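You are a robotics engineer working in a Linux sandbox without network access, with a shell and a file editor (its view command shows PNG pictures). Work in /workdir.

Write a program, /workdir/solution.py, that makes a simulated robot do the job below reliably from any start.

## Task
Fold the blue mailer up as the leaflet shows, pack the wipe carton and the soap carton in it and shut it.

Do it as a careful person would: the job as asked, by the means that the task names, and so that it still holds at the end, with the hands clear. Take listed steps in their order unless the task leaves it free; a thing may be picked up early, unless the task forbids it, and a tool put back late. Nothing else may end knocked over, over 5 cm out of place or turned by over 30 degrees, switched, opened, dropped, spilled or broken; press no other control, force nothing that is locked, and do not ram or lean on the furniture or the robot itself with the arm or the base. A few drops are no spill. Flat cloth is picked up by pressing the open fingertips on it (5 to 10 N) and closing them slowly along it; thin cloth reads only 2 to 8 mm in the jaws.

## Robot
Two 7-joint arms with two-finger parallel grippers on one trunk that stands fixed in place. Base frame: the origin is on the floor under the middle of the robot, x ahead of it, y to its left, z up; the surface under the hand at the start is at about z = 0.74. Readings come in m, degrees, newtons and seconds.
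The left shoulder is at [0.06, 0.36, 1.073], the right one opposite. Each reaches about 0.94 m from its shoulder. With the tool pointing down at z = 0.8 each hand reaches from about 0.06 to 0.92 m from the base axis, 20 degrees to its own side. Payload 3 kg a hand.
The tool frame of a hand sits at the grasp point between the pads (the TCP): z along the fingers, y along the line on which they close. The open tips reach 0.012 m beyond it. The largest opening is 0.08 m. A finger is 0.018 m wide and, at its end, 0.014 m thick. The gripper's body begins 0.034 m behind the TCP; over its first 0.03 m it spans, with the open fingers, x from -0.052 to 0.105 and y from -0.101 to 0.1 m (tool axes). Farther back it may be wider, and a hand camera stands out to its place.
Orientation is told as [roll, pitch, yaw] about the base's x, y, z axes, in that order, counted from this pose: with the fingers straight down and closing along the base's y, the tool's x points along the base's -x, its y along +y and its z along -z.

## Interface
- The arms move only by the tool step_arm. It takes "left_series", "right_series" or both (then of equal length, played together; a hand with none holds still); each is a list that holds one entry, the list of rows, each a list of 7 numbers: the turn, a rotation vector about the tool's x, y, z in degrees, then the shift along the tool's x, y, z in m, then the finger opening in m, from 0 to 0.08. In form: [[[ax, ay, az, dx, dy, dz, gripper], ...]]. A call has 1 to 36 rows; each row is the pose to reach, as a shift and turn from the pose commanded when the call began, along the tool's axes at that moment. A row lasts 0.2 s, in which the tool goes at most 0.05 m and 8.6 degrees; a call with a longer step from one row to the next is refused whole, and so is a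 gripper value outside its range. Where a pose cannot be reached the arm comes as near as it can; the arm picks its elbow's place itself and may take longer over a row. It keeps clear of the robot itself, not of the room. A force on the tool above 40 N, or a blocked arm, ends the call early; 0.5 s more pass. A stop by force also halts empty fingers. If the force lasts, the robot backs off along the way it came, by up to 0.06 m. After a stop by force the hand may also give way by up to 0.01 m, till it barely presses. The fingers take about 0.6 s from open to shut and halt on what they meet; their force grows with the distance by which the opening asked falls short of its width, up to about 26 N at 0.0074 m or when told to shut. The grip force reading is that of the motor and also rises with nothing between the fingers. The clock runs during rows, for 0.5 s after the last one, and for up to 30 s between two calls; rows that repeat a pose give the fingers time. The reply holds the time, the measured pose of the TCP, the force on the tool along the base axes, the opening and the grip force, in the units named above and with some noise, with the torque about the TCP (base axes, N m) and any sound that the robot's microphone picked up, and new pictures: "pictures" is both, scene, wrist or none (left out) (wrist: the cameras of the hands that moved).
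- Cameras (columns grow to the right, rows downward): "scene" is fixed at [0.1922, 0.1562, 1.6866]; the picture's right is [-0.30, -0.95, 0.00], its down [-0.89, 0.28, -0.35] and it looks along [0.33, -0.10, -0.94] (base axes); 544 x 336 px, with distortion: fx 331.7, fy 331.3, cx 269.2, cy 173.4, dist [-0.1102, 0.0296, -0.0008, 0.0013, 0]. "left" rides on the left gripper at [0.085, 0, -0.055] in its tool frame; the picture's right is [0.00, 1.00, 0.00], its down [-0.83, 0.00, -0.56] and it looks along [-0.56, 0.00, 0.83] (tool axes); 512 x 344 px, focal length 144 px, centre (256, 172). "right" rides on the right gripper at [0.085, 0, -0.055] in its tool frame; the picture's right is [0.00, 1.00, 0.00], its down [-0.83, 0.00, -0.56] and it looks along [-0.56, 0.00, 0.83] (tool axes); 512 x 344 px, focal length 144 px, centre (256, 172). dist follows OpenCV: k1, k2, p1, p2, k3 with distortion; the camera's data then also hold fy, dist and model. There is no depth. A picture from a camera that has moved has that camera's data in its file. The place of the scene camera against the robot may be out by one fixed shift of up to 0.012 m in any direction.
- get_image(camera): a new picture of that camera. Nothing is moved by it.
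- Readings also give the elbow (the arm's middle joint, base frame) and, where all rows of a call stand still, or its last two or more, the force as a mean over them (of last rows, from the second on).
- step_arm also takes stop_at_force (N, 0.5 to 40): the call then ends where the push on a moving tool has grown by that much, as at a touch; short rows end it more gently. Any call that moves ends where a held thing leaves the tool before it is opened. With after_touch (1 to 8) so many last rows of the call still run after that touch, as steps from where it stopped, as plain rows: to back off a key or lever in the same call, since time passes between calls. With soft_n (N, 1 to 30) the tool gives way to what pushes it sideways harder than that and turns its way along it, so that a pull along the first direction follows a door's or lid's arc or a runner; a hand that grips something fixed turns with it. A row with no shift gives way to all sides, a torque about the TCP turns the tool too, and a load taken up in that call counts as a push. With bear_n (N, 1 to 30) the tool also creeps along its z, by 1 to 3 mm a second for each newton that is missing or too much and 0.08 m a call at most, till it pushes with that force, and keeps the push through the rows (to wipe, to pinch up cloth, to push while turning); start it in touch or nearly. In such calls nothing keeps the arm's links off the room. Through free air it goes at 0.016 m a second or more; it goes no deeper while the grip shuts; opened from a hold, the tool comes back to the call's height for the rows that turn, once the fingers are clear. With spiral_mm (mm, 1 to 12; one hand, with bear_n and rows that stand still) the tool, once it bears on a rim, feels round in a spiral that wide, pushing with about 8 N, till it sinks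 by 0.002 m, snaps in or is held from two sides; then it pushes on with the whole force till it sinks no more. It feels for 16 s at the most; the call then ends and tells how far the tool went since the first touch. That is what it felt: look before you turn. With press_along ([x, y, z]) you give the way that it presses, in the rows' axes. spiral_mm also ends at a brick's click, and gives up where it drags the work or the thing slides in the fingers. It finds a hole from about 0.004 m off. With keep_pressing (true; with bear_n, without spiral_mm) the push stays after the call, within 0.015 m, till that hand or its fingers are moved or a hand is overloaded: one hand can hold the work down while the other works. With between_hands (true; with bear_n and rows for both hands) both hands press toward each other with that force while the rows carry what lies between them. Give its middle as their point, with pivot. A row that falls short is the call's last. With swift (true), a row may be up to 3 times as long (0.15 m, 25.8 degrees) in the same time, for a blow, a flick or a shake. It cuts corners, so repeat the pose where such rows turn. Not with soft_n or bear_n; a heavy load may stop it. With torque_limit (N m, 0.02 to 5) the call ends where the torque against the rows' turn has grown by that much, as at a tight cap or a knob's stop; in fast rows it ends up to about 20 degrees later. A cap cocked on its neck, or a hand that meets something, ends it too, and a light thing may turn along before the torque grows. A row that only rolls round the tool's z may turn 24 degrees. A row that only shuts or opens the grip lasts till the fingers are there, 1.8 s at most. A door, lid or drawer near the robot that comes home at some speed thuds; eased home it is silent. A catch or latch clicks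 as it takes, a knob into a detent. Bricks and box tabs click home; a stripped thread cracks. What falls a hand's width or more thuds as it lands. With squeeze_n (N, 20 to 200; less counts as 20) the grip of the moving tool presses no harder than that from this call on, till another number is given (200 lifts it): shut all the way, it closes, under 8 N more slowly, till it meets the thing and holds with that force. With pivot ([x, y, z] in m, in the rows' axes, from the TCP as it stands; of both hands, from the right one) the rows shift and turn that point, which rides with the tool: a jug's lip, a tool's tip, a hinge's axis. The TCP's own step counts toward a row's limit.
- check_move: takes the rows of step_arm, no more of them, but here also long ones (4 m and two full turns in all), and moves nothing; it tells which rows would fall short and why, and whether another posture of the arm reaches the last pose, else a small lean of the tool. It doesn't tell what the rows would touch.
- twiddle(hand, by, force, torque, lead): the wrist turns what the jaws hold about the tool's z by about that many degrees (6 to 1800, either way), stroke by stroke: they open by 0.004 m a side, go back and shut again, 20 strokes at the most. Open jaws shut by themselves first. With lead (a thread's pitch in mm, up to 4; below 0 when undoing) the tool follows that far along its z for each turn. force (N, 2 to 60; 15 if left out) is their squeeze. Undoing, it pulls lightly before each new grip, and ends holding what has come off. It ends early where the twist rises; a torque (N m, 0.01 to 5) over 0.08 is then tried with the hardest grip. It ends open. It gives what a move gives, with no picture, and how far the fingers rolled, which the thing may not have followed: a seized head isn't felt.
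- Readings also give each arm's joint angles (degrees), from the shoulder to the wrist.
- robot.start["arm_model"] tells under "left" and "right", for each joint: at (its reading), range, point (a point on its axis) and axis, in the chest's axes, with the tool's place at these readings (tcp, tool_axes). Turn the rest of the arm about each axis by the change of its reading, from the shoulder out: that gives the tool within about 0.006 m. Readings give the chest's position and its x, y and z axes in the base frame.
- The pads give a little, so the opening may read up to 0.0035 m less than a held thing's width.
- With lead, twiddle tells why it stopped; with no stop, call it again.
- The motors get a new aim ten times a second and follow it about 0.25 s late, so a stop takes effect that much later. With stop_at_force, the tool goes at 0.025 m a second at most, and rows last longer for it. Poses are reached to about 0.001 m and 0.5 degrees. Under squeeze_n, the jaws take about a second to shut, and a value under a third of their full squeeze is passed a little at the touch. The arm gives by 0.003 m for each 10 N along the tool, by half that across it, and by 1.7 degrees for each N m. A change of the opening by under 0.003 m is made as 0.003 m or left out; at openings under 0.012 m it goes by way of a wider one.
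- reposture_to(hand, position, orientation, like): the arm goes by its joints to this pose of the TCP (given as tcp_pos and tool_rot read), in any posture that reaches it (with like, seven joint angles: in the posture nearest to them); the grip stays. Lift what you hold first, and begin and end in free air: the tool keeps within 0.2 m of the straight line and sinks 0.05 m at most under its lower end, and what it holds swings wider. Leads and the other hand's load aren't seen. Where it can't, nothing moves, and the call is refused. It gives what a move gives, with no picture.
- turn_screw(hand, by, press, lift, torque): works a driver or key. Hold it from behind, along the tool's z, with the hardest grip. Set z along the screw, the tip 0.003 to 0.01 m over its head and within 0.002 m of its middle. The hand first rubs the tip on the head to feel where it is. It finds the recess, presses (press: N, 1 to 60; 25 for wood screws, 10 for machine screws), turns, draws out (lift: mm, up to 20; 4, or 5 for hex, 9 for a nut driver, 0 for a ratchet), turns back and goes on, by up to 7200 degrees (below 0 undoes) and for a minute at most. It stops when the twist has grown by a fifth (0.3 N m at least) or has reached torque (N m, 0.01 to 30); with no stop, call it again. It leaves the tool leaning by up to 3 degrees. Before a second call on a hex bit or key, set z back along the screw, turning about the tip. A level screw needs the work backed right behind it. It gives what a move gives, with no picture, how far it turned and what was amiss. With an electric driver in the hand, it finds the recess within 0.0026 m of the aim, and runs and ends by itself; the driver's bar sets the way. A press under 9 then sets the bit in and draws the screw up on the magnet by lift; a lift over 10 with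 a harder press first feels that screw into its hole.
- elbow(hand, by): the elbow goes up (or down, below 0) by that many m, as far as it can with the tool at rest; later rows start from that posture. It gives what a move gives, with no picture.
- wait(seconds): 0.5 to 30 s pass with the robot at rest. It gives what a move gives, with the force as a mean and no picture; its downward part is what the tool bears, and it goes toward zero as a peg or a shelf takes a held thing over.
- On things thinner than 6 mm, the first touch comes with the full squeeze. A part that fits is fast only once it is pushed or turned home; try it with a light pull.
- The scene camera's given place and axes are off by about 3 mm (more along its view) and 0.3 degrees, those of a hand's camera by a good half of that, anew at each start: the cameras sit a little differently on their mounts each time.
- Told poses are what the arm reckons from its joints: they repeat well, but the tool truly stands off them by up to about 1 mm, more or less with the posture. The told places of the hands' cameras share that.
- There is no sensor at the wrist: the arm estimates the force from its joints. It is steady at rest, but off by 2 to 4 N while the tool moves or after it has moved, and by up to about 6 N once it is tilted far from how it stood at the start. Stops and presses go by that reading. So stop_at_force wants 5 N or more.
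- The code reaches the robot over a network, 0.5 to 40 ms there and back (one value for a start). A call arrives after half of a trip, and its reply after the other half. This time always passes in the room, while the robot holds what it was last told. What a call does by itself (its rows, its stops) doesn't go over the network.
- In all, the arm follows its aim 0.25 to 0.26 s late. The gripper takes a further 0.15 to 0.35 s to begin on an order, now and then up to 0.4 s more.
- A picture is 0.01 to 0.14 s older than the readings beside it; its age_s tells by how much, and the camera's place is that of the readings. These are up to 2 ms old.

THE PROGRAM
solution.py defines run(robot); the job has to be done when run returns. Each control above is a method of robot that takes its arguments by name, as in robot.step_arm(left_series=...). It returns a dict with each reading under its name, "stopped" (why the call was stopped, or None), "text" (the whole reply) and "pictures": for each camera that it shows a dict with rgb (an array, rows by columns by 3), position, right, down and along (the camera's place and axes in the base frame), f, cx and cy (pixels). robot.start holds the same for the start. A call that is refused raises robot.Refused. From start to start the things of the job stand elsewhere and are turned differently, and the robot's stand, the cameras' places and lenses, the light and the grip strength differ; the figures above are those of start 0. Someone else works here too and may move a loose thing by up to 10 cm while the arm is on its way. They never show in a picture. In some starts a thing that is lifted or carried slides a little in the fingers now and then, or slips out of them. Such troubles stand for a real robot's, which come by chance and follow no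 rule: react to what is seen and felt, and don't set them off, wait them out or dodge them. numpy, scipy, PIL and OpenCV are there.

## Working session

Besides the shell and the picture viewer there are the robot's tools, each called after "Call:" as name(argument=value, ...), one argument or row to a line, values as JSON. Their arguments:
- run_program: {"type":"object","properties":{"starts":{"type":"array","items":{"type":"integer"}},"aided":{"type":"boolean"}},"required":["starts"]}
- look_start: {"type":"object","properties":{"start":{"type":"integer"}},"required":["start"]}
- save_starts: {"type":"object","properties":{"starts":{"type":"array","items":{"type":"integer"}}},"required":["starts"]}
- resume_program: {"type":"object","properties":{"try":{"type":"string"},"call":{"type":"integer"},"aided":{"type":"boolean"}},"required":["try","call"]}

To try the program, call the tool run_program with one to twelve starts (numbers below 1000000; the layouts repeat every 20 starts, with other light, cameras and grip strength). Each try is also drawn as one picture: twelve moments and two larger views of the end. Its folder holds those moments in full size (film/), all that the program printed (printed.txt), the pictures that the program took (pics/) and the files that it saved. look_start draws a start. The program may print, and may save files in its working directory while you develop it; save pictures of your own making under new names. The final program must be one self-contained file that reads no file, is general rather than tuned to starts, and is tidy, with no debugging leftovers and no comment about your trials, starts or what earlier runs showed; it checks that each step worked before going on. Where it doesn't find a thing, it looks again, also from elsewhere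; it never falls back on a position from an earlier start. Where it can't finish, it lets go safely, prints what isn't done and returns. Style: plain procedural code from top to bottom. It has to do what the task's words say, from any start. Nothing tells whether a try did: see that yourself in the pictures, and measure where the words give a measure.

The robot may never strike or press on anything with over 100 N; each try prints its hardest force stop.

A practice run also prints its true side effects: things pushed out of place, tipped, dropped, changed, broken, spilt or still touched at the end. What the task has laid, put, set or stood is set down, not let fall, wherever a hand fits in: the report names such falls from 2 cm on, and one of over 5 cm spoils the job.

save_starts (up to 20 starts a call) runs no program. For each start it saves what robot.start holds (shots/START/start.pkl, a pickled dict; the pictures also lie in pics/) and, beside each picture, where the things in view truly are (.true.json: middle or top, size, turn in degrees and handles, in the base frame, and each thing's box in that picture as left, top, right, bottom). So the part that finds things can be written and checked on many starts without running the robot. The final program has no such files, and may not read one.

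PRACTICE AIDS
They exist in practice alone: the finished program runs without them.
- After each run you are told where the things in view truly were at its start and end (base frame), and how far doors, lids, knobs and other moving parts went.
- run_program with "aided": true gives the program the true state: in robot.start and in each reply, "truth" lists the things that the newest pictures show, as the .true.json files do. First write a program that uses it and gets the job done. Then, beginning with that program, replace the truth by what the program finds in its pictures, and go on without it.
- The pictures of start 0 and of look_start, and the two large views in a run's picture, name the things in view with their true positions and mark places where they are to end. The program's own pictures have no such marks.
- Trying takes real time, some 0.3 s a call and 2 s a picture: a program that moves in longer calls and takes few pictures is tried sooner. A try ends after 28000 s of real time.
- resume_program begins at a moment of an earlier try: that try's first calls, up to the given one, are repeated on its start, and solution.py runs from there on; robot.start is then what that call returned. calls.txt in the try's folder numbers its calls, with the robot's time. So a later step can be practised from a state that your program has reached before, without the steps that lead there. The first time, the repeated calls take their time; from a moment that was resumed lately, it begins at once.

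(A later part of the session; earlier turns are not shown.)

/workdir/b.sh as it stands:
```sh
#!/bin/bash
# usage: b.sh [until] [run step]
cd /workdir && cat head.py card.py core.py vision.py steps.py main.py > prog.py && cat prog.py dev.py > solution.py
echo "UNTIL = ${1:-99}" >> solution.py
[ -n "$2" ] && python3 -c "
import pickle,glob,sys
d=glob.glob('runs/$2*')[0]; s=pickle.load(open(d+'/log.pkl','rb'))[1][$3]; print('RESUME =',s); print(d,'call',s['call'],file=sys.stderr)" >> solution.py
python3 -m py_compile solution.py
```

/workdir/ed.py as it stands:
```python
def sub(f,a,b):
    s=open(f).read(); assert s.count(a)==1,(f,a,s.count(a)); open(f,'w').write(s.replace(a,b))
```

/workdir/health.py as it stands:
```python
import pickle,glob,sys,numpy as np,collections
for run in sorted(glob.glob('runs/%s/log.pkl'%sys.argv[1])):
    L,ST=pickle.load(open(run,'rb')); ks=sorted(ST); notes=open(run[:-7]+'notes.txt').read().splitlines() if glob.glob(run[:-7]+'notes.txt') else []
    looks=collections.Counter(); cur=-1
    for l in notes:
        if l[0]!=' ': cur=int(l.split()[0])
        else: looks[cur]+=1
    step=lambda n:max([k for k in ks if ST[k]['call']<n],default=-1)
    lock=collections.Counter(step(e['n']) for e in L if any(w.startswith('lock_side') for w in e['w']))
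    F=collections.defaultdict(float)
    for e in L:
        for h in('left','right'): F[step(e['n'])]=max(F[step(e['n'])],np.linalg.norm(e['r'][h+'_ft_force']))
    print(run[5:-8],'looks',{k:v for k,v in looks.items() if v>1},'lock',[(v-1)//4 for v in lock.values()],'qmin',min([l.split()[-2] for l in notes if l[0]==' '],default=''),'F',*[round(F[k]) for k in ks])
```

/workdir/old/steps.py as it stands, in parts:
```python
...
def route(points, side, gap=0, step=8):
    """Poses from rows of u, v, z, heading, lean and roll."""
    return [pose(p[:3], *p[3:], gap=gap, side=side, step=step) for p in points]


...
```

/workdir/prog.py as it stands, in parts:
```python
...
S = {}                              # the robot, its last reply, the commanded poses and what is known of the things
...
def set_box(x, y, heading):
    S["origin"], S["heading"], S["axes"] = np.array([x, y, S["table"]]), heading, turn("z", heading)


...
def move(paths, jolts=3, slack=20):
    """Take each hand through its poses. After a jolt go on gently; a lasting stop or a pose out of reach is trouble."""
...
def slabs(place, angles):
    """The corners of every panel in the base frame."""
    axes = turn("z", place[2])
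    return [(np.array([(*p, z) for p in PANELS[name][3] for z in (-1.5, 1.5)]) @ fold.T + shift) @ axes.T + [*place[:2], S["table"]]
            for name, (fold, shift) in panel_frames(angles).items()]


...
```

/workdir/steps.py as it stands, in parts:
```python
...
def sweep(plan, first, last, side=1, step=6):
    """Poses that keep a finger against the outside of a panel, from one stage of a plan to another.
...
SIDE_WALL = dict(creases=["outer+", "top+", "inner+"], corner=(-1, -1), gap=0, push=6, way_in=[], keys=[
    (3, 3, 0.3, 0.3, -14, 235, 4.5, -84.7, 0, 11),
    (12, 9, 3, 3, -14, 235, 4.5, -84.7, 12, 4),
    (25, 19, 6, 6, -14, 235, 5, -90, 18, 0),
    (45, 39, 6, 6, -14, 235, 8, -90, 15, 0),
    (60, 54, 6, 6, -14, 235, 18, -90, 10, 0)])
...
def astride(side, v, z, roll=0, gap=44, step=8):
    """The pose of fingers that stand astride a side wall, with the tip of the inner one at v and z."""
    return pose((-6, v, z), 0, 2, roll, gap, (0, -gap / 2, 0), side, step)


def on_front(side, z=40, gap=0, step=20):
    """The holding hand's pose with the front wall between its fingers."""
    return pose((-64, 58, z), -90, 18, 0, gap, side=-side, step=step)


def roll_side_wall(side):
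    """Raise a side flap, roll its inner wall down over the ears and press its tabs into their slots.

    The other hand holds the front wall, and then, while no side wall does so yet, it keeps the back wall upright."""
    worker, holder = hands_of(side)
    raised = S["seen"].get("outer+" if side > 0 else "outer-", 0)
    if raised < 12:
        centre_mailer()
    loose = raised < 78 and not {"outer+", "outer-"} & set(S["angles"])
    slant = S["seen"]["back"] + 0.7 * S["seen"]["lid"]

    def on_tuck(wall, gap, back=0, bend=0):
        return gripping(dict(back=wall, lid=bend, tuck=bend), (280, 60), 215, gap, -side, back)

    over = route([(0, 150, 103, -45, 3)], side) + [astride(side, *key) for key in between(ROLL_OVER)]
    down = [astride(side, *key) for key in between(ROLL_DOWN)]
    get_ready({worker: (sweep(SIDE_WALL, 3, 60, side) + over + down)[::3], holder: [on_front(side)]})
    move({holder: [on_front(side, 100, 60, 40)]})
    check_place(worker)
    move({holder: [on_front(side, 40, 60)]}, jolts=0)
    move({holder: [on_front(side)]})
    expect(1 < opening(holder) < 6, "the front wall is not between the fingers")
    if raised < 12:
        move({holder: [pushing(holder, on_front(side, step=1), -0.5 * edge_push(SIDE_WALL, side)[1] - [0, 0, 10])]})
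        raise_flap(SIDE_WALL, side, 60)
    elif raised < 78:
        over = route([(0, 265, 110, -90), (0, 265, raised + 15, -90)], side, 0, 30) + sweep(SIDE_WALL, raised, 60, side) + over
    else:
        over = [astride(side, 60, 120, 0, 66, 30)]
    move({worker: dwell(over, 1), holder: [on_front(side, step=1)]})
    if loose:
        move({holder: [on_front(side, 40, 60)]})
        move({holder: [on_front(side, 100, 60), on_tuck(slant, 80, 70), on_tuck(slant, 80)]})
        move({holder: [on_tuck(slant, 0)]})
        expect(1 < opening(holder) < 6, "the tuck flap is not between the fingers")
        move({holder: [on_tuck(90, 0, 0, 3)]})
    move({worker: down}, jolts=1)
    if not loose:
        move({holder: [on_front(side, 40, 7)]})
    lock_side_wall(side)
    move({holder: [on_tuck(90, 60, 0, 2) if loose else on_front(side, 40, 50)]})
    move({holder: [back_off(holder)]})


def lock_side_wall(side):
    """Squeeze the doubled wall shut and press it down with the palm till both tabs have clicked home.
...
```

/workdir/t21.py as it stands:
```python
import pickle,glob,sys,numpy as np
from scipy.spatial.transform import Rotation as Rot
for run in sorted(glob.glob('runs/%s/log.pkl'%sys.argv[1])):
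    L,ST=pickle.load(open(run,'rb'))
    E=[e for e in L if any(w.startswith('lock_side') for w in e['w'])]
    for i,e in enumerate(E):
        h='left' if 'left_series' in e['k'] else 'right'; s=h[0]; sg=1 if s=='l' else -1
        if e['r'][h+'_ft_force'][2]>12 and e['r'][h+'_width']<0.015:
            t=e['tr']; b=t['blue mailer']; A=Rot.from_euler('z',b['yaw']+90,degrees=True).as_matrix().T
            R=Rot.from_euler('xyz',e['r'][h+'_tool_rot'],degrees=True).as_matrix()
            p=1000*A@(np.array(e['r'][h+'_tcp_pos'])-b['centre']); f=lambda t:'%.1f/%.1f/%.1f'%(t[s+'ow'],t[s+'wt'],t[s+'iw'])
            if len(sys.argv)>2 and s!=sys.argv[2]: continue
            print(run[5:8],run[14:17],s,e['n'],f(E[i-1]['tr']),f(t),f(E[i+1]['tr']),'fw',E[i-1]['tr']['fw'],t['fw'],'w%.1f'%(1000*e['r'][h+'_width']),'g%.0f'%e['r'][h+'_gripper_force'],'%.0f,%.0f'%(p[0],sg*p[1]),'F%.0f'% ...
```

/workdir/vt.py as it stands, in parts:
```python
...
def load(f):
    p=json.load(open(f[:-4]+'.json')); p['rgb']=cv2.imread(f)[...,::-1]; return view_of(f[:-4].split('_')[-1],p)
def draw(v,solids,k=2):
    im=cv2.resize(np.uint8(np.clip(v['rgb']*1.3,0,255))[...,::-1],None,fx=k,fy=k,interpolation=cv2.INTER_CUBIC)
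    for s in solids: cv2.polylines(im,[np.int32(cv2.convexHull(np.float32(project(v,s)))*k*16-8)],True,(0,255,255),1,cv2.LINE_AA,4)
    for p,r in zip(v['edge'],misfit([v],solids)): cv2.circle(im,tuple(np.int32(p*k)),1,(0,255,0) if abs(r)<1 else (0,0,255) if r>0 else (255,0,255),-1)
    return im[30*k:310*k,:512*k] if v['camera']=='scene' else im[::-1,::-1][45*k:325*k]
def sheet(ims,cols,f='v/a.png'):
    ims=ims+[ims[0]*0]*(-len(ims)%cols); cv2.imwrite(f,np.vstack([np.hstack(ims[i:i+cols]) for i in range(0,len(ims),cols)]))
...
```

```bash
cd /workdir && cp prog.py old/prog_063.py; python3 t21.py '063*';  python3 lg.py 063_start239 188 205 row rwt riw fw bw box; python3 lg.py 063_start234 68 70 bw l; python3 health.py '063*'
```

```text
063 232 r 179 90.4/69.2/110.8 90.4/81.2/99.2 89.6/89.7/89.7 fw 85.8 86.2 w9.5 g9 -8,100 F22 [0, 0, 2, 0]
063 232 l 210 89.8/77.6/102.6 89.9/83.0/97.3 89.6/90.0/89.4 fw 89.7 89.7 w9.5 g8 -6,100 F18 [0, 0, 2, 0]
063 233 r 174 90.0/70.0/110.1 89.7/81.3/99.0 89.6/88.5/90.8 fw 85.3 87.8 w9.5 g6 -9,100 F21 [0, 0, 2, 0]
063 233 l 206 89.8/75.9/104.3 89.6/84.1/96.2 89.6/89.9/89.5 fw 88.6 89.2 w9.5 g8 -6,100 F22 [0, 0, 2, 0]
063 234 r 202 90.0/70.4/109.6 89.8/80.1/100.2 89.6/87.4/91.9 fw 83.9 87.6 w9.5 g10 -9,99 F23 [0, 0, 2, 0]
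063 234 l 235 89.9/72.9/107.2 89.8/82.6/97.8 89.6/89.8/89.5 fw 89.9 89.8 w9.5 g9 -7,100 F22 [0, 0, 2, 0]
063 236 r 207 90.0/69.6/110.5 89.9/70.5/109.6 89.8/69.5/109.1 fw 85.2 85.2 w9.5 g7 -10,100 F25 [0, 0, 0, 0]
063 236 r 211 90.0/68.4/111.6 89.9/70.9/109.2 89.6/88.4/91.0 fw 85.2 85.2 w9.5 g3 -10,101 F26 [0, 0, 0, 2]
063 236 l 242 90.0/70.9/109.2 89.7/84.0/96.3 89.6/90.0/89.4 fw 89.8 89.6 w9.5 g7 -6,100 F22 [0, 0, 2, 0]
063 237 r 175 90.0/69.5/110.6 89.7/81.6/98.7 89.6/88.8/90.5 fw 84.7 87.8 w9.5 g6 -9,100 F20 [0, 0, 2, 0]
063 237 l 206 89.9/70.9/109.2 89.7/83.5/96.8 89.6/89.4/89.9 fw 87.5 89.2 w9.5 g6 -6,100 F19 [0, 0, 2, 0]
063 239 r 174 90.1/67.5/112.4 90.0/69.6/110.4 89.9/69.4/109.1 fw 84.4 84.4 w9.2 g10 -11,101 F18 [0, 0, 0, 0]
063 239 r 178 90.0/68.4/111.6 90.0/69.0/111.1 89.7/69.7/106.8 fw 84.3 84.3 w8.8 g43 -11,101 F19 [0, 0, 0, 0]
063 239 r 182 90.0/67.6/112.4 90.0/68.8/111.2 89.7/69.7/106.6 fw 83.8 83.8 w9.0 g18 -11,101 F18 [0, 0, 0, 0]
063 239 r 186 90.0/68.0/112.0 89.9/70.1/109.9 89.9/69.4/109.1 fw 83.5 83.5 w9.2 g6 -11,101 F18 [0, 0, 0, 0]
063 239 r 230 90.1/68.4/111.6 90.0/79.9/100.5 89.6/88.8/90.5 fw 83.4 87.5 w9.4 g11 -10,101 F19 [0, 0, 2, 0]
063 239 l 266 89.8/74.2/106.0 89.9/81.4/98.9 89.6/90.1/89.2 fw 88.2 89.1 w9.4 g11 -6,100 F21 [0, 0, 2, 0]
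188 side_wall:853 R-6,-79,111 e-0.1,0.6,0.6 F0,2,-0 w60.2 row=89.9 rwt=69.4 riw=109.0 fw=83.5 bw=91.3 box 4,6,2 -0 t0 
189 side_wall:833 L57,60,218 e-0.5,-0.4,0.3 F-1,-1,-1 w59.6 row=89.8 rwt=69.4 riw=108.8 fw=83.5 bw=91.3 box 4,5,1 -0 t0 
190 side_wall:834 L53,107,283 e0.1,0.7,0.4 F-1,0,-1 w59.6 row=89.8 rwt=69.4 riw=108.8 fw=83.5 bw=91.3 box 4,5,1 -0 t0 
191 park:200 L-20,250,160 e0.1,0.5,0.0 F-1,1,1 w79.6 R-20,-249,160 e-0.3,0.8,0.1 F-0,2,-1 w80.0 row=89.8 rwt=69.4 riw=108.8 fw=83.5 bw=91.3 box 4,5,1 -0 t0 
195 get_ready:279 R-20,-250,311 e-0.2,-0.0,0.6 F-1,-0,-1 w80.0 row=89.8 rwt=69.4 riw=108.8 fw=83.5 bw=91.3 box 1,-0,1 0 t0 
196 get_ready:280 row=89.8 rwt=69.4 riw=108.8 fw=83.5 bw=91.3 box 1,-0,1 0 t0 
197 get_ready:282 R-21,-250,160 e-0.7,-0.0,-0.2 F-0,1,-2 w80.0 row=89.8 rwt=69.4 riw=108.8 fw=83.5 bw=91.3 box 1,-0,1 0 t0 
198 side_wall:810 L-64,57,99 e-0.2,-0.6,-0.5 F0,-0,2 w59.6 row=89.8 rwt=69.4 riw=108.8 fw=83.5 bw=91.3 box 1,-0,1 0 t0 
201 side_wall:812 L-64,58,40 e0.0,-0.1,-0.1 F-1,-1,0 w59.6 row=89.8 rwt=69.4 riw=108.8 fw=83.5 bw=91.3 box 1,-0,1 0 t0 
202 side_wall:813 L-64,58,40 e0.1,0.1,0.1 F-1,-2,0 w2.8 row=89.8 rwt=48.4 riw=108.8 fw=90.1 bw=81.7 box 0,-0,1 0 t0 
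203 side_wall:822 L-64,58,40 e0.1,0.2,0.1 F-1,-1,0 w2.8 R-6,-93,121 e-0.4,0.2,0.6 F0,1,0 w66.0 row=50.9 rwt=47.7 riw=63.4 fw=89.8 bw=73.9 box 0,-0,2 0 t0 
204 side_wall:829 R-4,-86,70 e1.7,3.0,48.0 F2,1,9 w43.6 row=66.1 rwt=84.1 riw=19.8 fw=89.8 bw=76.3 box 0,1,2 0 t0 
205 side_wall:829 L-64,59,40 e-0.1,1.0,-0.0 F-0,-0,0 w2.8 R-4,-82,71 e1.8,7.4,49.3 F0,1,8 w43.4 row=67.3 rwt=77.6 riw=24.8 fw=89.9 bw=76.8 box 0,1,2 0 t0 
68 aise_flap:619 L245,124,5 e1.5,0.4,0.6 F5,3,-0 w0.0 bw=0.4 l=0.3 
69 aise_flap:622 L221,119,100 e70.9,3.7,-46.2 F0,2,-0 w0.0 bw=23.6 l=8.9 
70 aise_flap:622 L75,111,161 e-0.5,-1.5,0.3 F1,-0,1 w0.0 R-25,1,3 e0.9,1.9,8.1 F-7,1,22 w74.8 bw=4.9 l=8.9 
063_start232 looks {3: 2, 9: 2, 10: 2} lock [1, 1] qmin q0.89 F 18 19 16 22 17 16 23 19 2 4 22 23 23 11
063_start233 looks {3: 2, 8: 2, 10: 2} lock [1, 1] qmin q0.92 F 22 23 24 23 15 18 21 23 2 3 25 23 25 9
063_start234 looks {2: 2, 3: 2, 9: 2} lock [1, 1] qmin q0.93 F 21 16 23 26 18 16 23 23 3 4 24 20 26 8
063_start236 looks {2: 2, 3: 2, 8: 2, 9: 2} lock [2, 1] qmin q0.97 F 23 24 23 22 20 16 26 22 4 5 20 22 25 9
063_start237 looks {3: 2} lock [1, 1] qmin q0.82 F 18 21 23 26 18 17 21 19 4 5 20 23 22 10
063_start239 looks {3: 2, 6: 3} lock [5, 1] qmin q0.91 F 19 17 22 19 15 17 19 21 4 4 19 22 22 10
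```

```bash
cd /workdir && python3 - <<'E'
from ed import sub
sub('steps.py','''    raised = S["seen"].get("outer+" if side > 0 else "outer-", 0)
''','''    raised = min(S["seen"].get("outer+" if side > 0 else "outer-", 0), 50)
''')
sub('steps.py','''    loose = raised < 78 and not {''','''    loose = not {''')
sub('steps.py','''    elif raised < 78:
        over = route([(0, 265, 110, -90), (0, 265, raised + 15, -90)], side, 0, 30) + sweep(SIDE_WALL, raised, 60, side) + over
    else:
        over = [astride(side, 60, 120, 0, 66, 30)]
''','''    else:
        over = route([(0, 265, 110, -90), (0, 265, raised + 15, -90)], side, 0, 30) + sweep(SIDE_WALL, raised, 60, side) + over
''')
sub('steps.py','''    if not loose:
        move({holder: [on_front(side, 40, 7)]})
    lock_side_wall(side)
    move({holder: [on_tuck(90, 60, 0, 2) if''','''    move({holder: [on_tuck(87.5, 0, 0, 3) if loose else on_front(side, 40, 7)]})   # leave the side wall room between the ends
    lock_side_wall(side)
    move({holder: [on_tuck(88, 60, 0, 2) if''')
E
sed -i "s/'fw',E\[i-1\]/'bw',t['bw'],'fw',E[i-1]/" t21.py; ./b.sh 8; python3 t21.py '063*' r
```

```text
063 232 r 179 90.4/69.2/110.8 90.4/81.2/99.2 89.6/89.7/89.7 bw 90.5 fw 85.8 86.2 w9.5 g9 -8,100 F22 [0, 0, 2, 0]
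063 233 r 174 90.0/70.0/110.1 89.7/81.3/99.0 89.6/88.5/90.8 bw 91.2 fw 85.3 87.8 w9.5 g6 -9,100 F21 [0, 0, 2, 0]
063 234 r 202 90.0/70.4/109.6 89.8/80.1/100.2 89.6/87.4/91.9 bw 91.2 fw 83.9 87.6 w9.5 g10 -9,99 F23 [0, 0, 2, 0]
063 236 r 207 90.0/69.6/110.5 89.9/70.5/109.6 89.8/69.5/109.1 bw 91.3 fw 85.2 85.2 w9.5 g7 -10,100 F25 [0, 0, 0, 0]
063 236 r 211 90.0/68.4/111.6 89.9/70.9/109.2 89.6/88.4/91.0 bw 91.3 fw 85.2 85.2 w9.5 g3 -10,101 F26 [0, 0, 0, 2]
063 237 r 175 90.0/69.5/110.6 89.7/81.6/98.7 89.6/88.8/90.5 bw 91.2 fw 84.7 87.8 w9.5 g6 -9,100 F20 [0, 0, 2, 0]
063 239 r 174 90.1/67.5/112.4 90.0/69.6/110.4 89.9/69.4/109.1 bw 91.3 fw 84.4 84.4 w9.2 g10 -11,101 F18 [0, 0, 0, 0]
063 239 r 178 90.0/68.4/111.6 90.0/69.0/111.1 89.7/69.7/106.8 bw 91.3 fw 84.3 84.3 w8.8 g43 -11,101 F19 [0, 0, 0, 0]
063 239 r 182 90.0/67.6/112.4 90.0/68.8/111.2 89.7/69.7/106.6 bw 91.3 fw 83.8 83.8 w9.0 g18 -11,101 F18 [0, 0, 0, 0]
063 239 r 186 90.0/68.0/112.0 89.9/70.1/109.9 89.9/69.4/109.1 bw 91.3 fw 83.5 83.5 w9.2 g6 -11,101 F18 [0, 0, 0, 0]
063 239 r 230 90.1/68.4/111.6 90.0/79.9/100.5 89.6/88.8/90.5 bw 91.2 fw 83.4 87.5 w9.4 g11 -10,101 F19 [0, 0, 2, 0]
```

```bash
cd /workdir && ./b.sh
```

```text
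(no output)
```

Call:
run_program(
  starts=[239,241,244,248,249,255],
  aided=true,
)

```text
start 239: the program ran to its end; ended at 802 s after 373 calls; force stops 0; side effects: none; picture: runs/064_start239/film.png
truly, at the start (base frame, m): blue mailer middle [0.449, 0.003, 0.741], turned -109.0 degrees; wipe carton middle [0.65, 0.205, 0.749], turned 92.0 degrees; blue mailer inside top [0.453, 0.001, 0.743], turned -109.0 degrees; soap carton middle [0.677, -0.283, 0.749], turned -10.0 degrees; blue mailer left inner wall middle [0.517, 0.195, 0.741], turned to 0.0 degrees (shut 90.0, open 0.0); blue mailer left wall top middle [0.505, 0.163, 0.741], turned to 0.0 degrees (shut 90.0, open 0.0); blue mailer left outer wall middle [0.494, 0.13, 0.741], turned to 0.0 degrees (shut 90.0, open 0.0); blue mailer left front ear middle [0.403, 0.155, 0.741], turned to -0.0 degrees (shut 90.0, open 0.0); yellow t-shirt middle [0.571, 0.4, 0.772], its own corners (two of the hem, then the upper outer ends) [[0.492, 0.395, 0.741], [0.564, 0.404, 0.741], [0.62, 0.301, 0.741], [0.516, 0.476, 0.741]], the middle of its top edge [0.655, 0.377, 0.745], 20% lying open; blue mailer left back ear middle [0.58, 0.093, 0.741], turned to 0.0 degrees (shut 90.0, open 0.0); blue mailer right back ear middle [0.495, -0.15, 0.741], turned to 0.0 degrees (shut 90.0, open 0.0); blue mailer right wall top middle [0.392, -0.158, 0.741], turned to 0.0 degrees (shut 90.0, open 0.0); blue mailer right outer wall middle [0.404, -0.125, 0.741], turned to 0.0 degrees (shut 90.0, open 0.0); blue mailer right inner wall middle [0.381, -0.19, 0.741], turned to 0.0 degrees (shut 90.0, open 0.0); blue mailer right lid wing middle [0.59, -0.17, 0.741], turned to 0.0 degrees (shut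 90.0, open 0.0); blue mailer front wall middle [0.359, 0.034, 0.741], turned to 0.0 degrees (shut 90.0, open 0.0)
truly, at the end (base frame, m): blue mailer right wall top middle [0.433, -0.097, 0.805], turned to 87.5 degrees (shut 90.0, open 0.0); blue mailer left wall top middle [0.433, 0.103, 0.805], turned to 89.0 degrees (shut 90.0, open 0.0); blue mailer right outer wall middle [0.433, -0.101, 0.773], turned to 89.6 degrees (shut 90.0, open 0.0); blue mailer left outer wall middle [0.433, 0.106, 0.773], turned to 89.6 degrees (shut 90.0, open 0.0); blue mailer right inner wall middle [0.433, -0.094, 0.774], turned to 91.9 degrees (shut 90.0, open 0.0); blue mailer left inner wall middle [0.433, 0.099, 0.774], turned to 90.4 degrees (shut 90.0, open 0.0); yellow t-shirt middle [0.571, 0.4, 0.772], its own corners (two of the hem, then the upper outer ends) [[0.492, 0.395, 0.741], [0.564, 0.404, 0.741], [0.62, 0.301, 0.741], [0.516, 0.476, 0.741]], the middle of its top edge [0.655, 0.377, 0.745], 20% lying open; blue mailer lid middle [0.434, 0.003, 0.802], turned to 90.9 degrees (shut 90.0, open 0.0); blue mailer back wall middle [0.497, 0.003, 0.773], turned to 91.2 degrees (shut 90.0, open 0.0); blue mailer front wall middle [0.369, 0.003, 0.773], turned to 89.3 degrees (shut 90.0, open 0.0)
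truly, parts that move: blue mailer left inner wall turns from 90 (shut) to 0 (open) degrees: 0 at the start, 0 to 109.7 on the way, 90.4 at the end; blue mailer left wall top turns from 90 (shut) to 0 (open) degrees: 0 at the start, -0.3 to 98.1 on the way, 89 at the end; blue mailer left outer wall turns from 90 (shut) to 0 (open) degrees: 0 at the start, 0 to 90.1 on the way, 89.6 at the end; blue mailer left front ear turns from 90 (shut) to 0 (open) degrees: -0 at the start, -13.7 to 143.6 on the way, 89.6 at the end; blue mailer left back ear turns from 90 (shut) to 0 (open) degrees: 0 at the start, -3 to 143.7 on the way, 89.6 at the end; blue mailer right back ear turns from 90 (shut) to 0 (open) degrees: 0 at the start, -1.2 to 144.2 on the way, 89.6 at the end; blue mailer right wall top turns from 90 (shut) to 0 (open) degrees: 0 at the start, -0.3 to 96.2 on the way, 87.5 at the end; blue mailer right outer wall turns from 90 (shut) to 0 (open) degrees: 0 at the start, 0 to 90.5 on the way, 89.6 at the end
slid 1.5 slid 2.5 The mailer is folded, packed and shut.
lid 90.9 90.9

start 241: the program ran to its end; ended at 791 s after 350 calls; force stops 0; side effects: none; picture: runs/064_start241/film.png
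truly, at the start (base frame, m): blue mailer middle [0.437, -0.04, 0.741], turned -78.0 degrees; wipe carton middle [0.692, 0.226, 0.749], turned 105.0 degrees; blue mailer inside top [0.441, -0.039, 0.743], turned -78.0 degrees; soap carton middle [0.655, -0.265, 0.749], turned 4.0 degrees; blue mailer left lid wing middle [0.6, 0.112, 0.741], turned to 0.0 degrees (shut 90.0, open 0.0); blue mailer right inner wall middle [0.479, -0.24, 0.741], turned to 0.0 degrees (shut 90.0, open 0.0); blue mailer right wall top middle [0.472, -0.206, 0.741], turned to 0.0 degrees (shut 90.0, open 0.0); blue mailer right back ear middle [0.556, -0.147, 0.741], turned to 0.0 degrees (shut 90.0, open 0.0); blue mailer tuck flap middle [0.711, 0.018, 0.741], turned to -0.0 degrees (shut 90.0, open 0.0); blue mailer left back ear middle [0.503, 0.105, 0.741], turned to 0.0 degrees (shut 90.0, open 0.0); blue mailer right outer wall middle [0.465, -0.172, 0.741], turned to 0.0 degrees (shut 90.0, open 0.0); blue mailer lid middle [0.622, -0.001, 0.741], turned to -0.0 degrees (shut 90.0, open 0.0); blue mailer right lid wing middle [0.647, -0.114, 0.741], turned to 0.0 degrees (shut 90.0, open 0.0); yellow t-shirt middle [0.571, 0.4, 0.772], its own corners (two of the hem, then the upper outer ends) [[0.492, 0.395, 0.741], [0.564, 0.404, 0.741], [0.62, 0.301, 0.741], [0.516, 0.476, 0.741]], the middle of its top edge [0.655, 0.377, 0.745], 20% lying open; mailer leaflet middle [0.881, -0.04, 0.873], turned -91.0 degrees; blue mailer back wall middle [0.531, -0.02, 0.741], turned to -0.0 degrees (shut 90.0, open 0.0)
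truly, at the end (base frame, m): blue mailer middle [0.454, 0.001, 0.741], turned -90.0 degrees; wipe carton middle [0.458, 0.034, 0.752], turned -180.0 degrees; blue mailer inside top [0.458, 0.001, 0.743], turned -90.0 degrees; soap carton middle [0.463, -0.033, 0.752], turned 0.0 degrees; blue mailer left lid wing middle [0.52, 0.116, 0.868], turned to 0.1 degrees (shut 90.0, open 0.0); blue mailer right lid wing middle [0.52, -0.115, 0.868], turned to 0.9 degrees (shut 90.0, open 0.0); blue mailer left wall top middle [0.453, 0.101, 0.805], turned to 88.5 degrees (shut 90.0, open 0.0); blue mailer right wall top middle [0.454, -0.1, 0.805], turned to 88.0 degrees (shut 90.0, open 0.0); blue mailer left outer wall middle [0.453, 0.104, 0.773], turned to 89.6 degrees (shut 90.0, open 0.0); blue mailer right outer wall middle [0.454, -0.103, 0.773], turned to 89.6 degrees (shut 90.0, open 0.0); blue mailer left inner wall middle [0.453, 0.097, 0.774], turned to 90.8 degrees (shut 90.0, open 0.0); blue mailer right inner wall middle [0.454, -0.096, 0.774], turned to 91.3 degrees (shut 90.0, open 0.0); yellow t-shirt middle [0.571, 0.4, 0.772], its own corners (two of the hem, then the upper outer ends) [[0.492, 0.395, 0.741], [0.564, 0.404, 0.741], [0.62, 0.301, 0.741], [0.516, 0.476, 0.741]], the middle of its top edge [0.655, 0.377, 0.745], 20% lying open; blue mailer tuck flap middle [0.494, 0.001, 0.928], turned to 93.3 degrees (shut 90.0, open 0.0); blue mailer lid middle [0.52, 0.001, 0.867], turned to -0.9 degrees (shut 90.0, open 0.0); blue mailer front wall middle [0.39, 0.001, 0.773], turned to 90.3 degrees (shut 90.0, open 0.0)
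truly, parts that move: blue mailer left lid wing turns from 90 (shut) to 0 (open) degrees: 0 at the start, 0 to 0.1 on the way, 0.1 at the end; blue mailer right inner wall turns from 90 (shut) to 0 (open) degrees: 0 at the start, 0 to 108.8 on the way, 91.3 at the end; blue mailer right wall top turns from 90 (shut) to 0 (open) degrees: 0 at the start, -0.4 to 92.5 on the way, 88 at the end; blue mailer right back ear turns from 90 (shut) to 0 (open) degrees: 0 at the start, -1.2 to 144.1 on the way, 89.6 at the end; blue mailer tuck flap turns from 90 (shut) to 0 (open) degrees: -0 at the start, -0.8 to 155.1 on the way, 93.3 at the end; blue mailer left back ear turns from 90 (shut) to 0 (open) degrees: 0 at the start, -3.1 to 144.5 on the way, 89.6 at the end; blue mailer right outer wall turns from 90 (shut) to 0 (open) degrees: 0 at the start, 0 to 90.5 on the way, 89.6 at the end; blue mailer lid turns from 90 (shut) to 0 (open) degrees: -0 at the start, -3.5 to 12.4 on the way, -0.9 at the end
slid 1.5 slid 1.5 Stopped: it did not work in four tries. Not done: bend the tuck flap, bend the left wing, bend the right wing, shut the lid.
lid -0.9 -0.9

start 244: the program ran to its end; ended at 770 s after 363 calls; force stops 0; side effects: none; picture: runs/064_start244/film.png
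truly, at the start (base frame, m): blue mailer middle [0.432, -0.017, 0.741], turned -80.0 degrees; wipe carton middle [0.589, 0.221, 0.749], turned -157.0 degrees; blue mailer inside top [0.436, -0.016, 0.743], turned -80.0 degrees; soap carton middle [0.623, -0.259, 0.749], turned -78.0 degrees; blue mailer right inner wall middle [0.468, -0.218, 0.741], turned to 0.0 degrees (shut 90.0, open 0.0); blue mailer right wall top middle [0.462, -0.184, 0.741], turned to 0.0 degrees (shut 90.0, open 0.0); blue mailer right outer wall middle [0.456, -0.15, 0.741], turned to 0.0 degrees (shut 90.0, open 0.0); blue mailer left back ear middle [0.503, 0.126, 0.741], turned to 0.0 degrees (shut 90.0, open 0.0); blue mailer right front ear middle [0.362, -0.16, 0.741], turned to -0.0 degrees (shut 90.0, open 0.0); blue mailer left lid wing middle [0.6, 0.13, 0.741], turned to 0.0 degrees (shut 90.0, open 0.0); blue mailer left inner wall middle [0.397, 0.184, 0.741], turned to 0.0 degrees (shut 90.0, open 0.0); blue mailer left wall top middle [0.403, 0.15, 0.741], turned to 0.0 degrees (shut 90.0, open 0.0); blue mailer right back ear middle [0.547, -0.127, 0.741], turned to 0.0 degrees (shut 90.0, open 0.0); blue mailer left outer wall middle [0.409, 0.116, 0.741], turned to 0.0 degrees (shut 90.0, open 0.0); yellow t-shirt middle [0.571, 0.399, 0.772], its own corners (two of the hem, then the upper outer ends) [[0.492, 0.395, 0.741], [0.564, 0.403, 0.741], [0.62, 0.301, 0.741], [0.516, 0.476, 0.741]], the middle of its top edge [0.655, 0.377, 0.745], 20% lying open; blue mailer back wall middle [0.526, 0.0, 0.741], turned to -0.0 degrees (shut 90.0, open 0.0)
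truly, at the end (base frame, m): blue mailer right wall top middle [0.432, -0.109, 0.805], turned to 87.6 degrees (shut 90.0, open 0.0); blue mailer left wall top middle [0.431, 0.091, 0.805], turned to 90.0 degrees (shut 90.0, open 0.0); blue mailer right outer wall middle [0.432, -0.112, 0.773], turned to 89.6 degrees (shut 90.0, open 0.0); blue mailer left outer wall middle [0.431, 0.095, 0.773], turned to 89.6 degrees (shut 90.0, open 0.0); blue mailer right inner wall middle [0.432, -0.105, 0.774], turned to 91.7 degrees (shut 90.0, open 0.0); blue mailer left inner wall middle [0.431, 0.088, 0.773], turned to 89.4 degrees (shut 90.0, open 0.0); yellow t-shirt middle [0.571, 0.399, 0.772], its own corners (two of the hem, then the upper outer ends) [[0.492, 0.395, 0.741], [0.564, 0.403, 0.741], [0.62, 0.301, 0.741], [0.516, 0.476, 0.741]], the middle of its top edge [0.655, 0.377, 0.745], 20% lying open; blue mailer lid middle [0.432, -0.009, 0.803], turned to 90.7 degrees (shut 90.0, open 0.0); blue mailer front wall middle [0.367, -0.009, 0.773], turned to 89.4 degrees (shut 90.0, open 0.0); blue mailer back wall middle [0.495, -0.008, 0.773], turned to 91.0 degrees (shut 90.0, open 0.0)
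truly, parts that move: blue mailer right inner wall turns from 90 (shut) to 0 (open) degrees: 0 at the start, 0 to 112.1 on the way, 91.7 at the end; blue mailer right wall top turns from 90 (shut) to 0 (open) degrees: 0 at the start, -0.4 to 91.2 on the way, 87.6 at the end; blue mailer right outer wall turns from 90 (shut) to 0 (open) degrees: 0 at the start, 0 to 90 on the way, 89.6 at the end; blue mailer left back ear turns from 90 (shut) to 0 (open) degrees: 0 at the start, -3.1 to 143.2 on the way, 89.6 at the end; blue mailer right front ear turns from 90 (shut) to 0 (open) degrees: -0 at the start, -13.2 to 145.3 on the way, 89.6 at the end; blue mailer left lid wing turns from 90 (shut) to 0 (open) degrees: 0 at the start, 0 to 153.8 on the way, 89.4 at the end; blue mailer left inner wall turns from 90 (shut) to 0 (open) degrees: 0 at the start, 0 to 105.9 on the way, 89.4 at the end; blue mailer left wall top turns from 90 (shut) to 0 (open) degrees: 0 at the start, -0.3 to 98 on the way, 90 at the end
slid 0.5 slid 1.5 The mailer is folded, packed and shut.
lid 90.7 90.7

start 248: the program ran to its end; ended at 749 s after 344 calls; force stops 0; side effects: none; picture: runs/064_start248/film.png
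truly, at the start (base frame, m): blue mailer middle [0.384, -0.018, 0.741], turned -110.0 degrees; wipe carton middle [0.623, 0.216, 0.749], turned 16.0 degrees; blue mailer inside top [0.387, -0.019, 0.743], turned -110.0 degrees; soap carton middle [0.57, -0.274, 0.749], turned 134.0 degrees; blue mailer left inner wall middle [0.453, 0.174, 0.741], turned to 0.0 degrees (shut 90.0, open 0.0); blue mailer left wall top middle [0.442, 0.142, 0.741], turned to 0.0 degrees (shut 90.0, open 0.0); yellow t-shirt middle [0.521, 0.4, 0.772], its own corners (two of the hem, then the upper outer ends) [[0.442, 0.395, 0.741], [0.514, 0.404, 0.741], [0.57, 0.301, 0.741], [0.466, 0.476, 0.741]], the middle of its top edge [0.605, 0.377, 0.745], 20% lying open; blue mailer left outer wall middle [0.43, 0.109, 0.741], turned to 0.0 degrees (shut 90.0, open 0.0); blue mailer left back ear middle [0.516, 0.071, 0.741], turned to 0.0 degrees (shut 90.0, open 0.0); blue mailer left front ear middle [0.339, 0.135, 0.741], turned to -0.0 degrees (shut 90.0, open 0.0); blue mailer right lid wing middle [0.523, -0.192, 0.741], turned to 0.0 degrees (shut 90.0, open 0.0); blue mailer left lid wing middle [0.602, 0.026, 0.741], turned to 0.0 degrees (shut 90.0, open 0.0); blue mailer right back ear middle [0.428, -0.171, 0.741], turned to 0.0 degrees (shut 90.0, open 0.0); blue mailer tuck flap middle [0.646, -0.113, 0.742], turned to -0.0 degrees (shut 90.0, open 0.0); blue mailer lid middle [0.562, -0.083, 0.741], turned to 0.0 degrees (shut 90.0, open 0.0); blue mailer back wall middle [0.473, -0.05, 0.741], turned to 0.0 degrees (shut 90.0, open 0.0)
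truly, at the end (base frame, m): blue mailer right wall top middle [0.441, -0.1, 0.805], turned to 88.5 degrees (shut 90.0, open 0.0); blue mailer left wall top middle [0.441, 0.101, 0.805], turned to 89.7 degrees (shut 90.0, open 0.0); blue mailer right outer wall middle [0.441, -0.103, 0.773], turned to 89.6 degrees (shut 90.0, open 0.0); blue mailer left outer wall middle [0.441, 0.104, 0.773], turned to 89.6 degrees (shut 90.0, open 0.0); blue mailer right lid wing middle [0.44, -0.091, 0.78], turned to 90.8 degrees (shut 90.0, open 0.0); blue mailer right inner wall middle [0.441, -0.096, 0.774], turned to 90.8 degrees (shut 90.0, open 0.0); blue mailer left inner wall middle [0.441, 0.097, 0.774], turned to 89.6 degrees (shut 90.0, open 0.0); yellow t-shirt middle [0.521, 0.4, 0.772], its own corners (two of the hem, then the upper outer ends) [[0.442, 0.395, 0.741], [0.514, 0.404, 0.741], [0.57, 0.301, 0.741], [0.466, 0.476, 0.741]], the middle of its top edge [0.605, 0.377, 0.745], 20% lying open; blue mailer lid middle [0.441, 0.0, 0.804], turned to 89.7 degrees (shut 90.0, open 0.0); blue mailer front wall middle [0.377, 0.001, 0.773], turned to 89.4 degrees (shut 90.0, open 0.0); blue mailer back wall middle [0.504, 0.0, 0.773], turned to 91.0 degrees (shut 90.0, open 0.0); folded yellow t-shirt middle [0.548, 0.661, 0.771], turned -89.0 degrees; mailer leaflet middle [0.836, -0.04, 0.873], turned -90.0 degrees
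truly, parts that move: blue mailer left inner wall turns from 90 (shut) to 0 (open) degrees: 0 at the start, 0 to 105.4 on the way, 89.6 at the end; blue mailer left wall top turns from 90 (shut) to 0 (open) degrees: 0 at the start, -0.3 to 98.2 on the way, 89.7 at the end; blue mailer left outer wall turns from 90 (shut) to 0 (open) degrees: 0 at the start, 0 to 90.4 on the way, 89.6 at the end; blue mailer left back ear turns from 90 (shut) to 0 (open) degrees: 0 at the start, -3 to 143.9 on the way, 89.6 at the end; blue mailer left front ear turns from 90 (shut) to 0 (open) degrees: -0 at the start, -16 to 144.2 on the way, 89.6 at the end; blue mailer right lid wing turns from 90 (shut) to 0 (open) degrees: 0 at the start, 0 to 156.2 on the way, 90.8 at the end; blue mailer left lid wing turns from 90 (shut) to 0 (open) degrees: 0 at the start, 0 to 156.6 on the way, 91 at the end; blue mailer right back ear turns from 90 (shut) to 0 (open) degrees: 0 at the start, -1.2 to 143.9 on the way, 89.6 at the end
slid 1.5 slid 2.0 The mailer is folded, packed and shut.
lid 89.7 89.7

start 249: the program ran to its end; ended at 809 s after 375 calls; force stops 0; side effects: none; picture: runs/064_start249/film.png
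truly, at the start (base frame, m): blue mailer middle [0.39, 0.02, 0.741], turned -96.0 degrees; wipe carton middle [0.553, 0.263, 0.749], turned 18.0 degrees; blue mailer inside top [0.394, 0.019, 0.743], turned -96.0 degrees; soap carton middle [0.586, -0.223, 0.749], turned 156.0 degrees; blue mailer right lid wing middle [0.566, -0.117, 0.741], turned to 0.0 degrees (shut 90.0, open 0.0); blue mailer right back ear middle [0.469, -0.119, 0.741], turned to 0.0 degrees (shut 90.0, open 0.0); blue mailer left lid wing middle [0.592, 0.113, 0.741], turned to 0.0 degrees (shut 90.0, open 0.0); blue mailer lid middle [0.578, -0.002, 0.741], turned to -0.0 degrees (shut 90.0, open 0.0); blue mailer left back ear middle [0.498, 0.137, 0.741], turned to 0.0 degrees (shut 90.0, open 0.0); blue mailer tuck flap middle [0.668, -0.012, 0.741], turned to -0.0 degrees (shut 90.0, open 0.0); yellow t-shirt middle [0.521, 0.45, 0.772], its own corners (two of the hem, then the upper outer ends) [[0.442, 0.445, 0.741], [0.514, 0.454, 0.741], [0.57, 0.351, 0.741], [0.466, 0.526, 0.741]], the middle of its top edge [0.605, 0.427, 0.745], 20% lying open; blue mailer back wall middle [0.485, 0.009, 0.741], turned to -0.0 degrees (shut 90.0, open 0.0); blue mailer left inner wall middle [0.413, 0.222, 0.741], turned to 0.0 degrees (shut 90.0, open 0.0); blue mailer right wall top middle [0.371, -0.149, 0.741], turned to 0.0 degrees (shut 90.0, open 0.0); blue mailer right inner wall middle [0.367, -0.183, 0.741], turned to 0.0 degrees (shut 90.0, open 0.0); blue mailer right outer wall middle [0.375, -0.115, 0.741], turned to 0.0 degrees (shut 90.0, open 0.0)
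truly, at the end (base frame, m): blue mailer right wall top middle [0.426, -0.102, 0.805], turned to 88.4 degrees (shut 90.0, open 0.0); blue mailer left wall top middle [0.428, 0.099, 0.805], turned to 89.6 degrees (shut 90.0, open 0.0); blue mailer right outer wall middle [0.426, -0.105, 0.773], turned to 89.6 degrees (shut 90.0, open 0.0); blue mailer left outer wall middle [0.428, 0.102, 0.773], turned to 89.6 degrees (shut 90.0, open 0.0); blue mailer right inner wall middle [0.426, -0.098, 0.774], turned to 90.9 degrees (shut 90.0, open 0.0); blue mailer right lid wing middle [0.426, -0.093, 0.779], turned to 90.2 degrees (shut 90.0, open 0.0); blue mailer left inner wall middle [0.427, 0.095, 0.774], turned to 89.8 degrees (shut 90.0, open 0.0); yellow t-shirt middle [0.521, 0.45, 0.772], its own corners (two of the hem, then the upper outer ends) [[0.442, 0.445, 0.741], [0.514, 0.454, 0.741], [0.57, 0.351, 0.741], [0.466, 0.526, 0.741]], the middle of its top edge [0.605, 0.427, 0.745], 20% lying open; blue mailer lid middle [0.427, -0.002, 0.802], turned to 90.9 degrees (shut 90.0, open 0.0); blue mailer front wall middle [0.362, -0.001, 0.773], turned to 89.2 degrees (shut 90.0, open 0.0)
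truly, parts that move: blue mailer right lid wing turns from 90 (shut) to 0 (open) degrees: 0 at the start, 0 to 155 on the way, 90.2 at the end; blue mailer right back ear turns from 90 (shut) to 0 (open) degrees: 0 at the start, -1.1 to 143.3 on the way, 89.6 at the end; blue mailer left lid wing turns from 90 (shut) to 0 (open) degrees: 0 at the start, 0 to 155.9 on the way, 90.4 at the end; blue mailer lid turns from 90 (shut) to 0 (open) degrees: -0 at the start, -3.4 to 90.9 on the way, 90.9 at the end; blue mailer left back ear turns from 90 (shut) to 0 (open) degrees: 0 at the start, -2.9 to 143.5 on the way, 89.6 at the end; blue mailer tuck flap turns from 90 (shut) to 0 (open) degrees: -0 at the start, -0.7 to 154.2 on the way, 90 at the end; blue mailer back wall turns from 90 (shut) to 0 (open) degrees: -0 at the start, -0 to 136.5 on the way, 91.2 at the end; blue mailer left inner wall turns from 90 (shut) to 0 (open) degrees: 0 at the start, 0 to 103.2 on the way, 89.8 at the end
slid 0.0 slid 2.5 The mailer is folded, packed and shut.
lid 90.9 90.9

start 255: the program ran to its end; ended at 761 s after 356 calls; force stops 0; side effects: none; picture: runs/064_start255/film.png
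truly, at the start (base frame, m): blue mailer middle [0.521, 0.033, 0.741], turned -94.0 degrees; wipe carton middle [0.698, 0.233, 0.749], turned -3.0 degrees; blue mailer inside top [0.525, 0.033, 0.743], turned -94.0 degrees; soap carton middle [0.724, -0.224, 0.749], turned 115.0 degrees; blue mailer right inner wall middle [0.508, -0.171, 0.741], turned to 0.0 degrees (shut 90.0, open 0.0); blue mailer right wall top middle [0.51, -0.137, 0.741], turned to 0.0 degrees (shut 90.0, open 0.0); blue mailer right back ear middle [0.607, -0.101, 0.741], turned to 0.0 degrees (shut 90.0, open 0.0); blue mailer right outer wall middle [0.512, -0.102, 0.741], turned to 0.0 degrees (shut 90.0, open 0.0); blue mailer right lid wing middle [0.704, -0.094, 0.741], turned to 0.0 degrees (shut 90.0, open 0.0); blue mailer left back ear middle [0.623, 0.155, 0.741], turned to 0.0 degrees (shut 90.0, open 0.0); blue mailer left inner wall middle [0.533, 0.237, 0.741], turned to 0.0 degrees (shut 90.0, open 0.0); blue mailer left wall top middle [0.531, 0.202, 0.741], turned to 0.0 degrees (shut 90.0, open 0.0); blue mailer left lid wing middle [0.718, 0.136, 0.741], turned to 0.0 degrees (shut 90.0, open 0.0); blue mailer left outer wall middle [0.529, 0.168, 0.741], turned to 0.0 degrees (shut 90.0, open 0.0); blue mailer right front ear middle [0.419, -0.09, 0.741], turned to -0.0 degrees (shut 90.0, open 0.0); yellow t-shirt middle [0.621, 0.449, 0.772], its own corners (two of the hem, then the upper outer ends) [[0.542, 0.445, 0.741], [0.614, 0.453, 0.741], [0.67, 0.351, 0.741], [0.566, 0.526, 0.741]], the middle of its top edge [0.705, 0.427, 0.745], 20% lying open
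truly, at the end (base frame, m): blue mailer left wall top middle [0.419, 0.102, 0.805], turned to 88.7 degrees (shut 90.0, open 0.0); blue mailer right wall top middle [0.421, -0.099, 0.805], turned to 88.5 degrees (shut 90.0, open 0.0); blue mailer left outer wall middle [0.419, 0.105, 0.773], turned to 89.6 degrees (shut 90.0, open 0.0); blue mailer right outer wall middle [0.421, -0.102, 0.773], turned to 89.6 degrees (shut 90.0, open 0.0); blue mailer left inner wall middle [0.419, 0.098, 0.774], turned to 90.6 degrees (shut 90.0, open 0.0); blue mailer left lid wing middle [0.419, 0.094, 0.779], turned to 90.2 degrees (shut 90.0, open 0.0); blue mailer right lid wing middle [0.421, -0.09, 0.779], turned to 89.6 degrees (shut 90.0, open 0.0); blue mailer right inner wall middle [0.421, -0.095, 0.774], turned to 90.9 degrees (shut 90.0, open 0.0); blue mailer lid middle [0.42, 0.002, 0.802], turned to 90.8 degrees (shut 90.0, open 0.0); blue mailer front wall middle [0.355, 0.001, 0.773], turned to 89.2 degrees (shut 90.0, open 0.0); blue mailer back wall middle [0.483, 0.002, 0.773], turned to 91.2 degrees (shut 90.0, open 0.0); yellow t-shirt middle [0.621, 0.449, 0.772], its own corners (two of the hem, then the upper outer ends) [[0.542, 0.445, 0.741], [0.614, 0.453, 0.741], [0.67, 0.351, 0.741], [0.566, 0.526, 0.741]], the middle of its top edge [0.705, 0.427, 0.745], 20% lying open
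truly, parts that move: blue mailer right inner wall turns from 90 (shut) to 0 (open) degrees: 0 at the start, 0 to 103.5 on the way, 90.9 at the end; blue mailer right wall top turns from 90 (shut) to 0 (open) degrees: 0 at the start, -0.6 to 95.9 on the way, 88.5 at the end; blue mailer right back ear turns from 90 (shut) to 0 (open) degrees: 0 at the start, -1.2 to 142.8 on the way, 89.6 at the end; blue mailer right outer wall turns from 90 (shut) to 0 (open) degrees: 0 at the start, 0 to 90.5 on the way, 89.6 at the end; blue mailer right lid wing turns from 90 (shut) to 0 (open) degrees: 0 at the start, 0 to 153.9 on the way, 89.6 at the end; blue mailer left back ear turns from 90 (shut) to 0 (open) degrees: 0 at the start, -2.9 to 143.9 on the way, 89.6 at the end; blue mailer left inner wall turns from 90 (shut) to 0 (open) degrees: 0 at the start, 0 to 109.8 on the way, 90.6 at the end; blue mailer left wall top turns from 90 (shut) to 0 (open) degrees: 0 at the start, -0.5 to 98.1 on the way, 88.7 at the end
slid 0.0 slid 1.5 The mailer is folded, packed and shut.
lid 90.8 90.8
```

```bash
cd /workdir; python3 t21.py '064*' r; tail -8 runs/064_start241/notes.txt; echo; grep -h -E ' (tf|llw|rlw|l) [-0-9]+/[0-9na]+ q' runs/0[56][0346-9]_start2*/notes.txt | grep -v bw | awk '{print $(NF-3), $(NF-2)}' | sort | awk '{a[$1]=a[$1]" "$2} END{for(k in a) print k, a[k]}'; ls runs/064_start241/pics | tail -8
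```

```text
064 239 r 200 90.0/68.9/111.1 89.8/80.3/100.1 89.6/87.9/91.5 bw 90.0 fw 84.9 87.5 w9.4 g11 -10,100 F18 [0, 0, 2, 0]
064 241 r 173 89.9/71.5/108.6 89.6/85.7/94.7 89.5/88.4/91.0 bw 88.1 fw 84.1 87.8 w9.6 g3 -9,101 F20 [0, 0, 2, 0]
064 244 r 184 90.0/68.1/111.9 89.9/80.5/99.9 89.6/88.2/91.1 bw 89.5 fw 84.2 87.5 w9.5 g13 -11,100 F24 [0, 0, 2, 0]
064 248 r 178 90.0/68.7/111.3 89.7/80.8/99.5 89.6/88.9/90.4 bw 89.5 fw 85.1 87.7 w9.4 g10 -10,100 F20 [0, 0, 2, 0]
064 249 r 181 89.9/72.2/107.9 89.7/81.5/98.9 89.6/88.8/90.6 bw 88.3 fw 85.3 87.6 w9.5 g8 -10,101 F19 [0, 0, 2, 0]
064 255 r 183 89.8/76.7/103.5 89.6/87.0/93.4 89.5/88.6/90.7 bw 88.5 fw 84.6 87.8 w9.9 g4 -8,100 F18 [0, 0, 2, 0]
   245 [452   0   0] e [-0.7 -0.2  0.2] q0.98 c2
9 pack soap carton @245 t503
   270 [452   0   0] e [-0.9 -0.3  0.2] q0.97 c2
10 bend tuck flap @270 t536
   293 [452   0   0] e [-0.6 -0.1  0.1] tf 21/87 q0.96 c2
   313 [453  -1   0] e [-0.3 -0.7 -0. ] tf 21/90 q0.97 c2
   333 [453   1   0] e [-0.5  1.  -0. ] tf 37/93 q0.96 c2
   348 [453   0   0] e [-1.4 -0.6  0.2] tf 36/93 q0.96 c2
llw  102/91 105/90 105/91 106/90 108/91 109/91 110/90 112/90 124/90 139/89 90/90 93/90 94/90 95/90 95/90 95/90 96/90 96/90 97/90 97/90 97/90 97/91 97/91 97/92 98/90 98/91
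rlw  100/90 123/91 124/90 126/91 130/90 132/91 149/90 153/89 153/91 155/92 157/89 160/90 160/90 161/91 166/92 167/89 67/90 90/90 96/90 96/90 97/90 97/90 97/91 97/91 97/92 98/90
l  89/91 90/90 90/90 90/90 90/90 90/91 90/91 90/91 90/91 90/91 90/91 90/91 90/91 90/91 90/91 90/91 90/91 90/91 90/91 90/91 90/91 90/91 90/91 90/91 90/91 92/91
tf  100/91 102/91 102/91 103/91 103/91 103/92 105/91 21/87 21/90 36/93 37/93 76/91 81/89 81/91 82/91 83/90 84/91 87/91 91/1 91/91 91/91 91/91 91/91 91/91 93/91 95/91 96/91 96/91 97/91 99/91
382_left.json
382_left.png
383_right.json
383_right.png
384_scene.json
384_scene.png
386_scene.json
386_scene.png
```

```bash
cd /workdir && cat > t22.py <<'E'
"""t22.py run step : overlay at the last look of a step"""
from vt import *
def looks(d):
    """groups of left,right,scene pictures that follow a park"""
    calls=[l.split() for l in open(d+'/calls.txt')]; fs=sorted(glob.glob(d+'/pics/*.png'))[3:]
    ns=[int(c[0]) for c in calls if c[-1]=='get_image']; out={}
    for i in range(len(fs)-2):
        if [f[:-4].split('_')[-1] for f in fs[i:i+3]]==['left','right','scene'] and ns[i+2]-ns[i]==2: out[ns[i+2]]=fs[i:i+3]
    return out
def setup(d,k):
    L,ST=pickle.load(open(d+'/log.pkl','rb')); st=ST[k]; S['errors']={c:np.array(v) for c,v in st['errors'].items()}; S['angles']=st['angles']; set_box(*st['box']); return L,ST
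if __name__=='__main__':
    d=glob.glob('runs/%s*'%sys.argv[1])[0]; k=int(sys.argv[2]); L,ST=setup(d,k); lk=looks(d)
    n=max(n for n in lk if k+1 not in ST or n<=ST[k+1]['call']); vs=[load(f) for f in lk[n]]
    if k+1 in ST: set_box(*ST[k+1]['box'])
    a=S['angles']|eval(sys.argv[3]); p=np.r_[S['origin'][:2],S['heading']]
    sheet([draw(v,slabs(p,a))[:,200:824] for v in vs],3)
E
python3 t22.py 064_start241 10 "{'tuck':91}"
```

```text
(no output)
```

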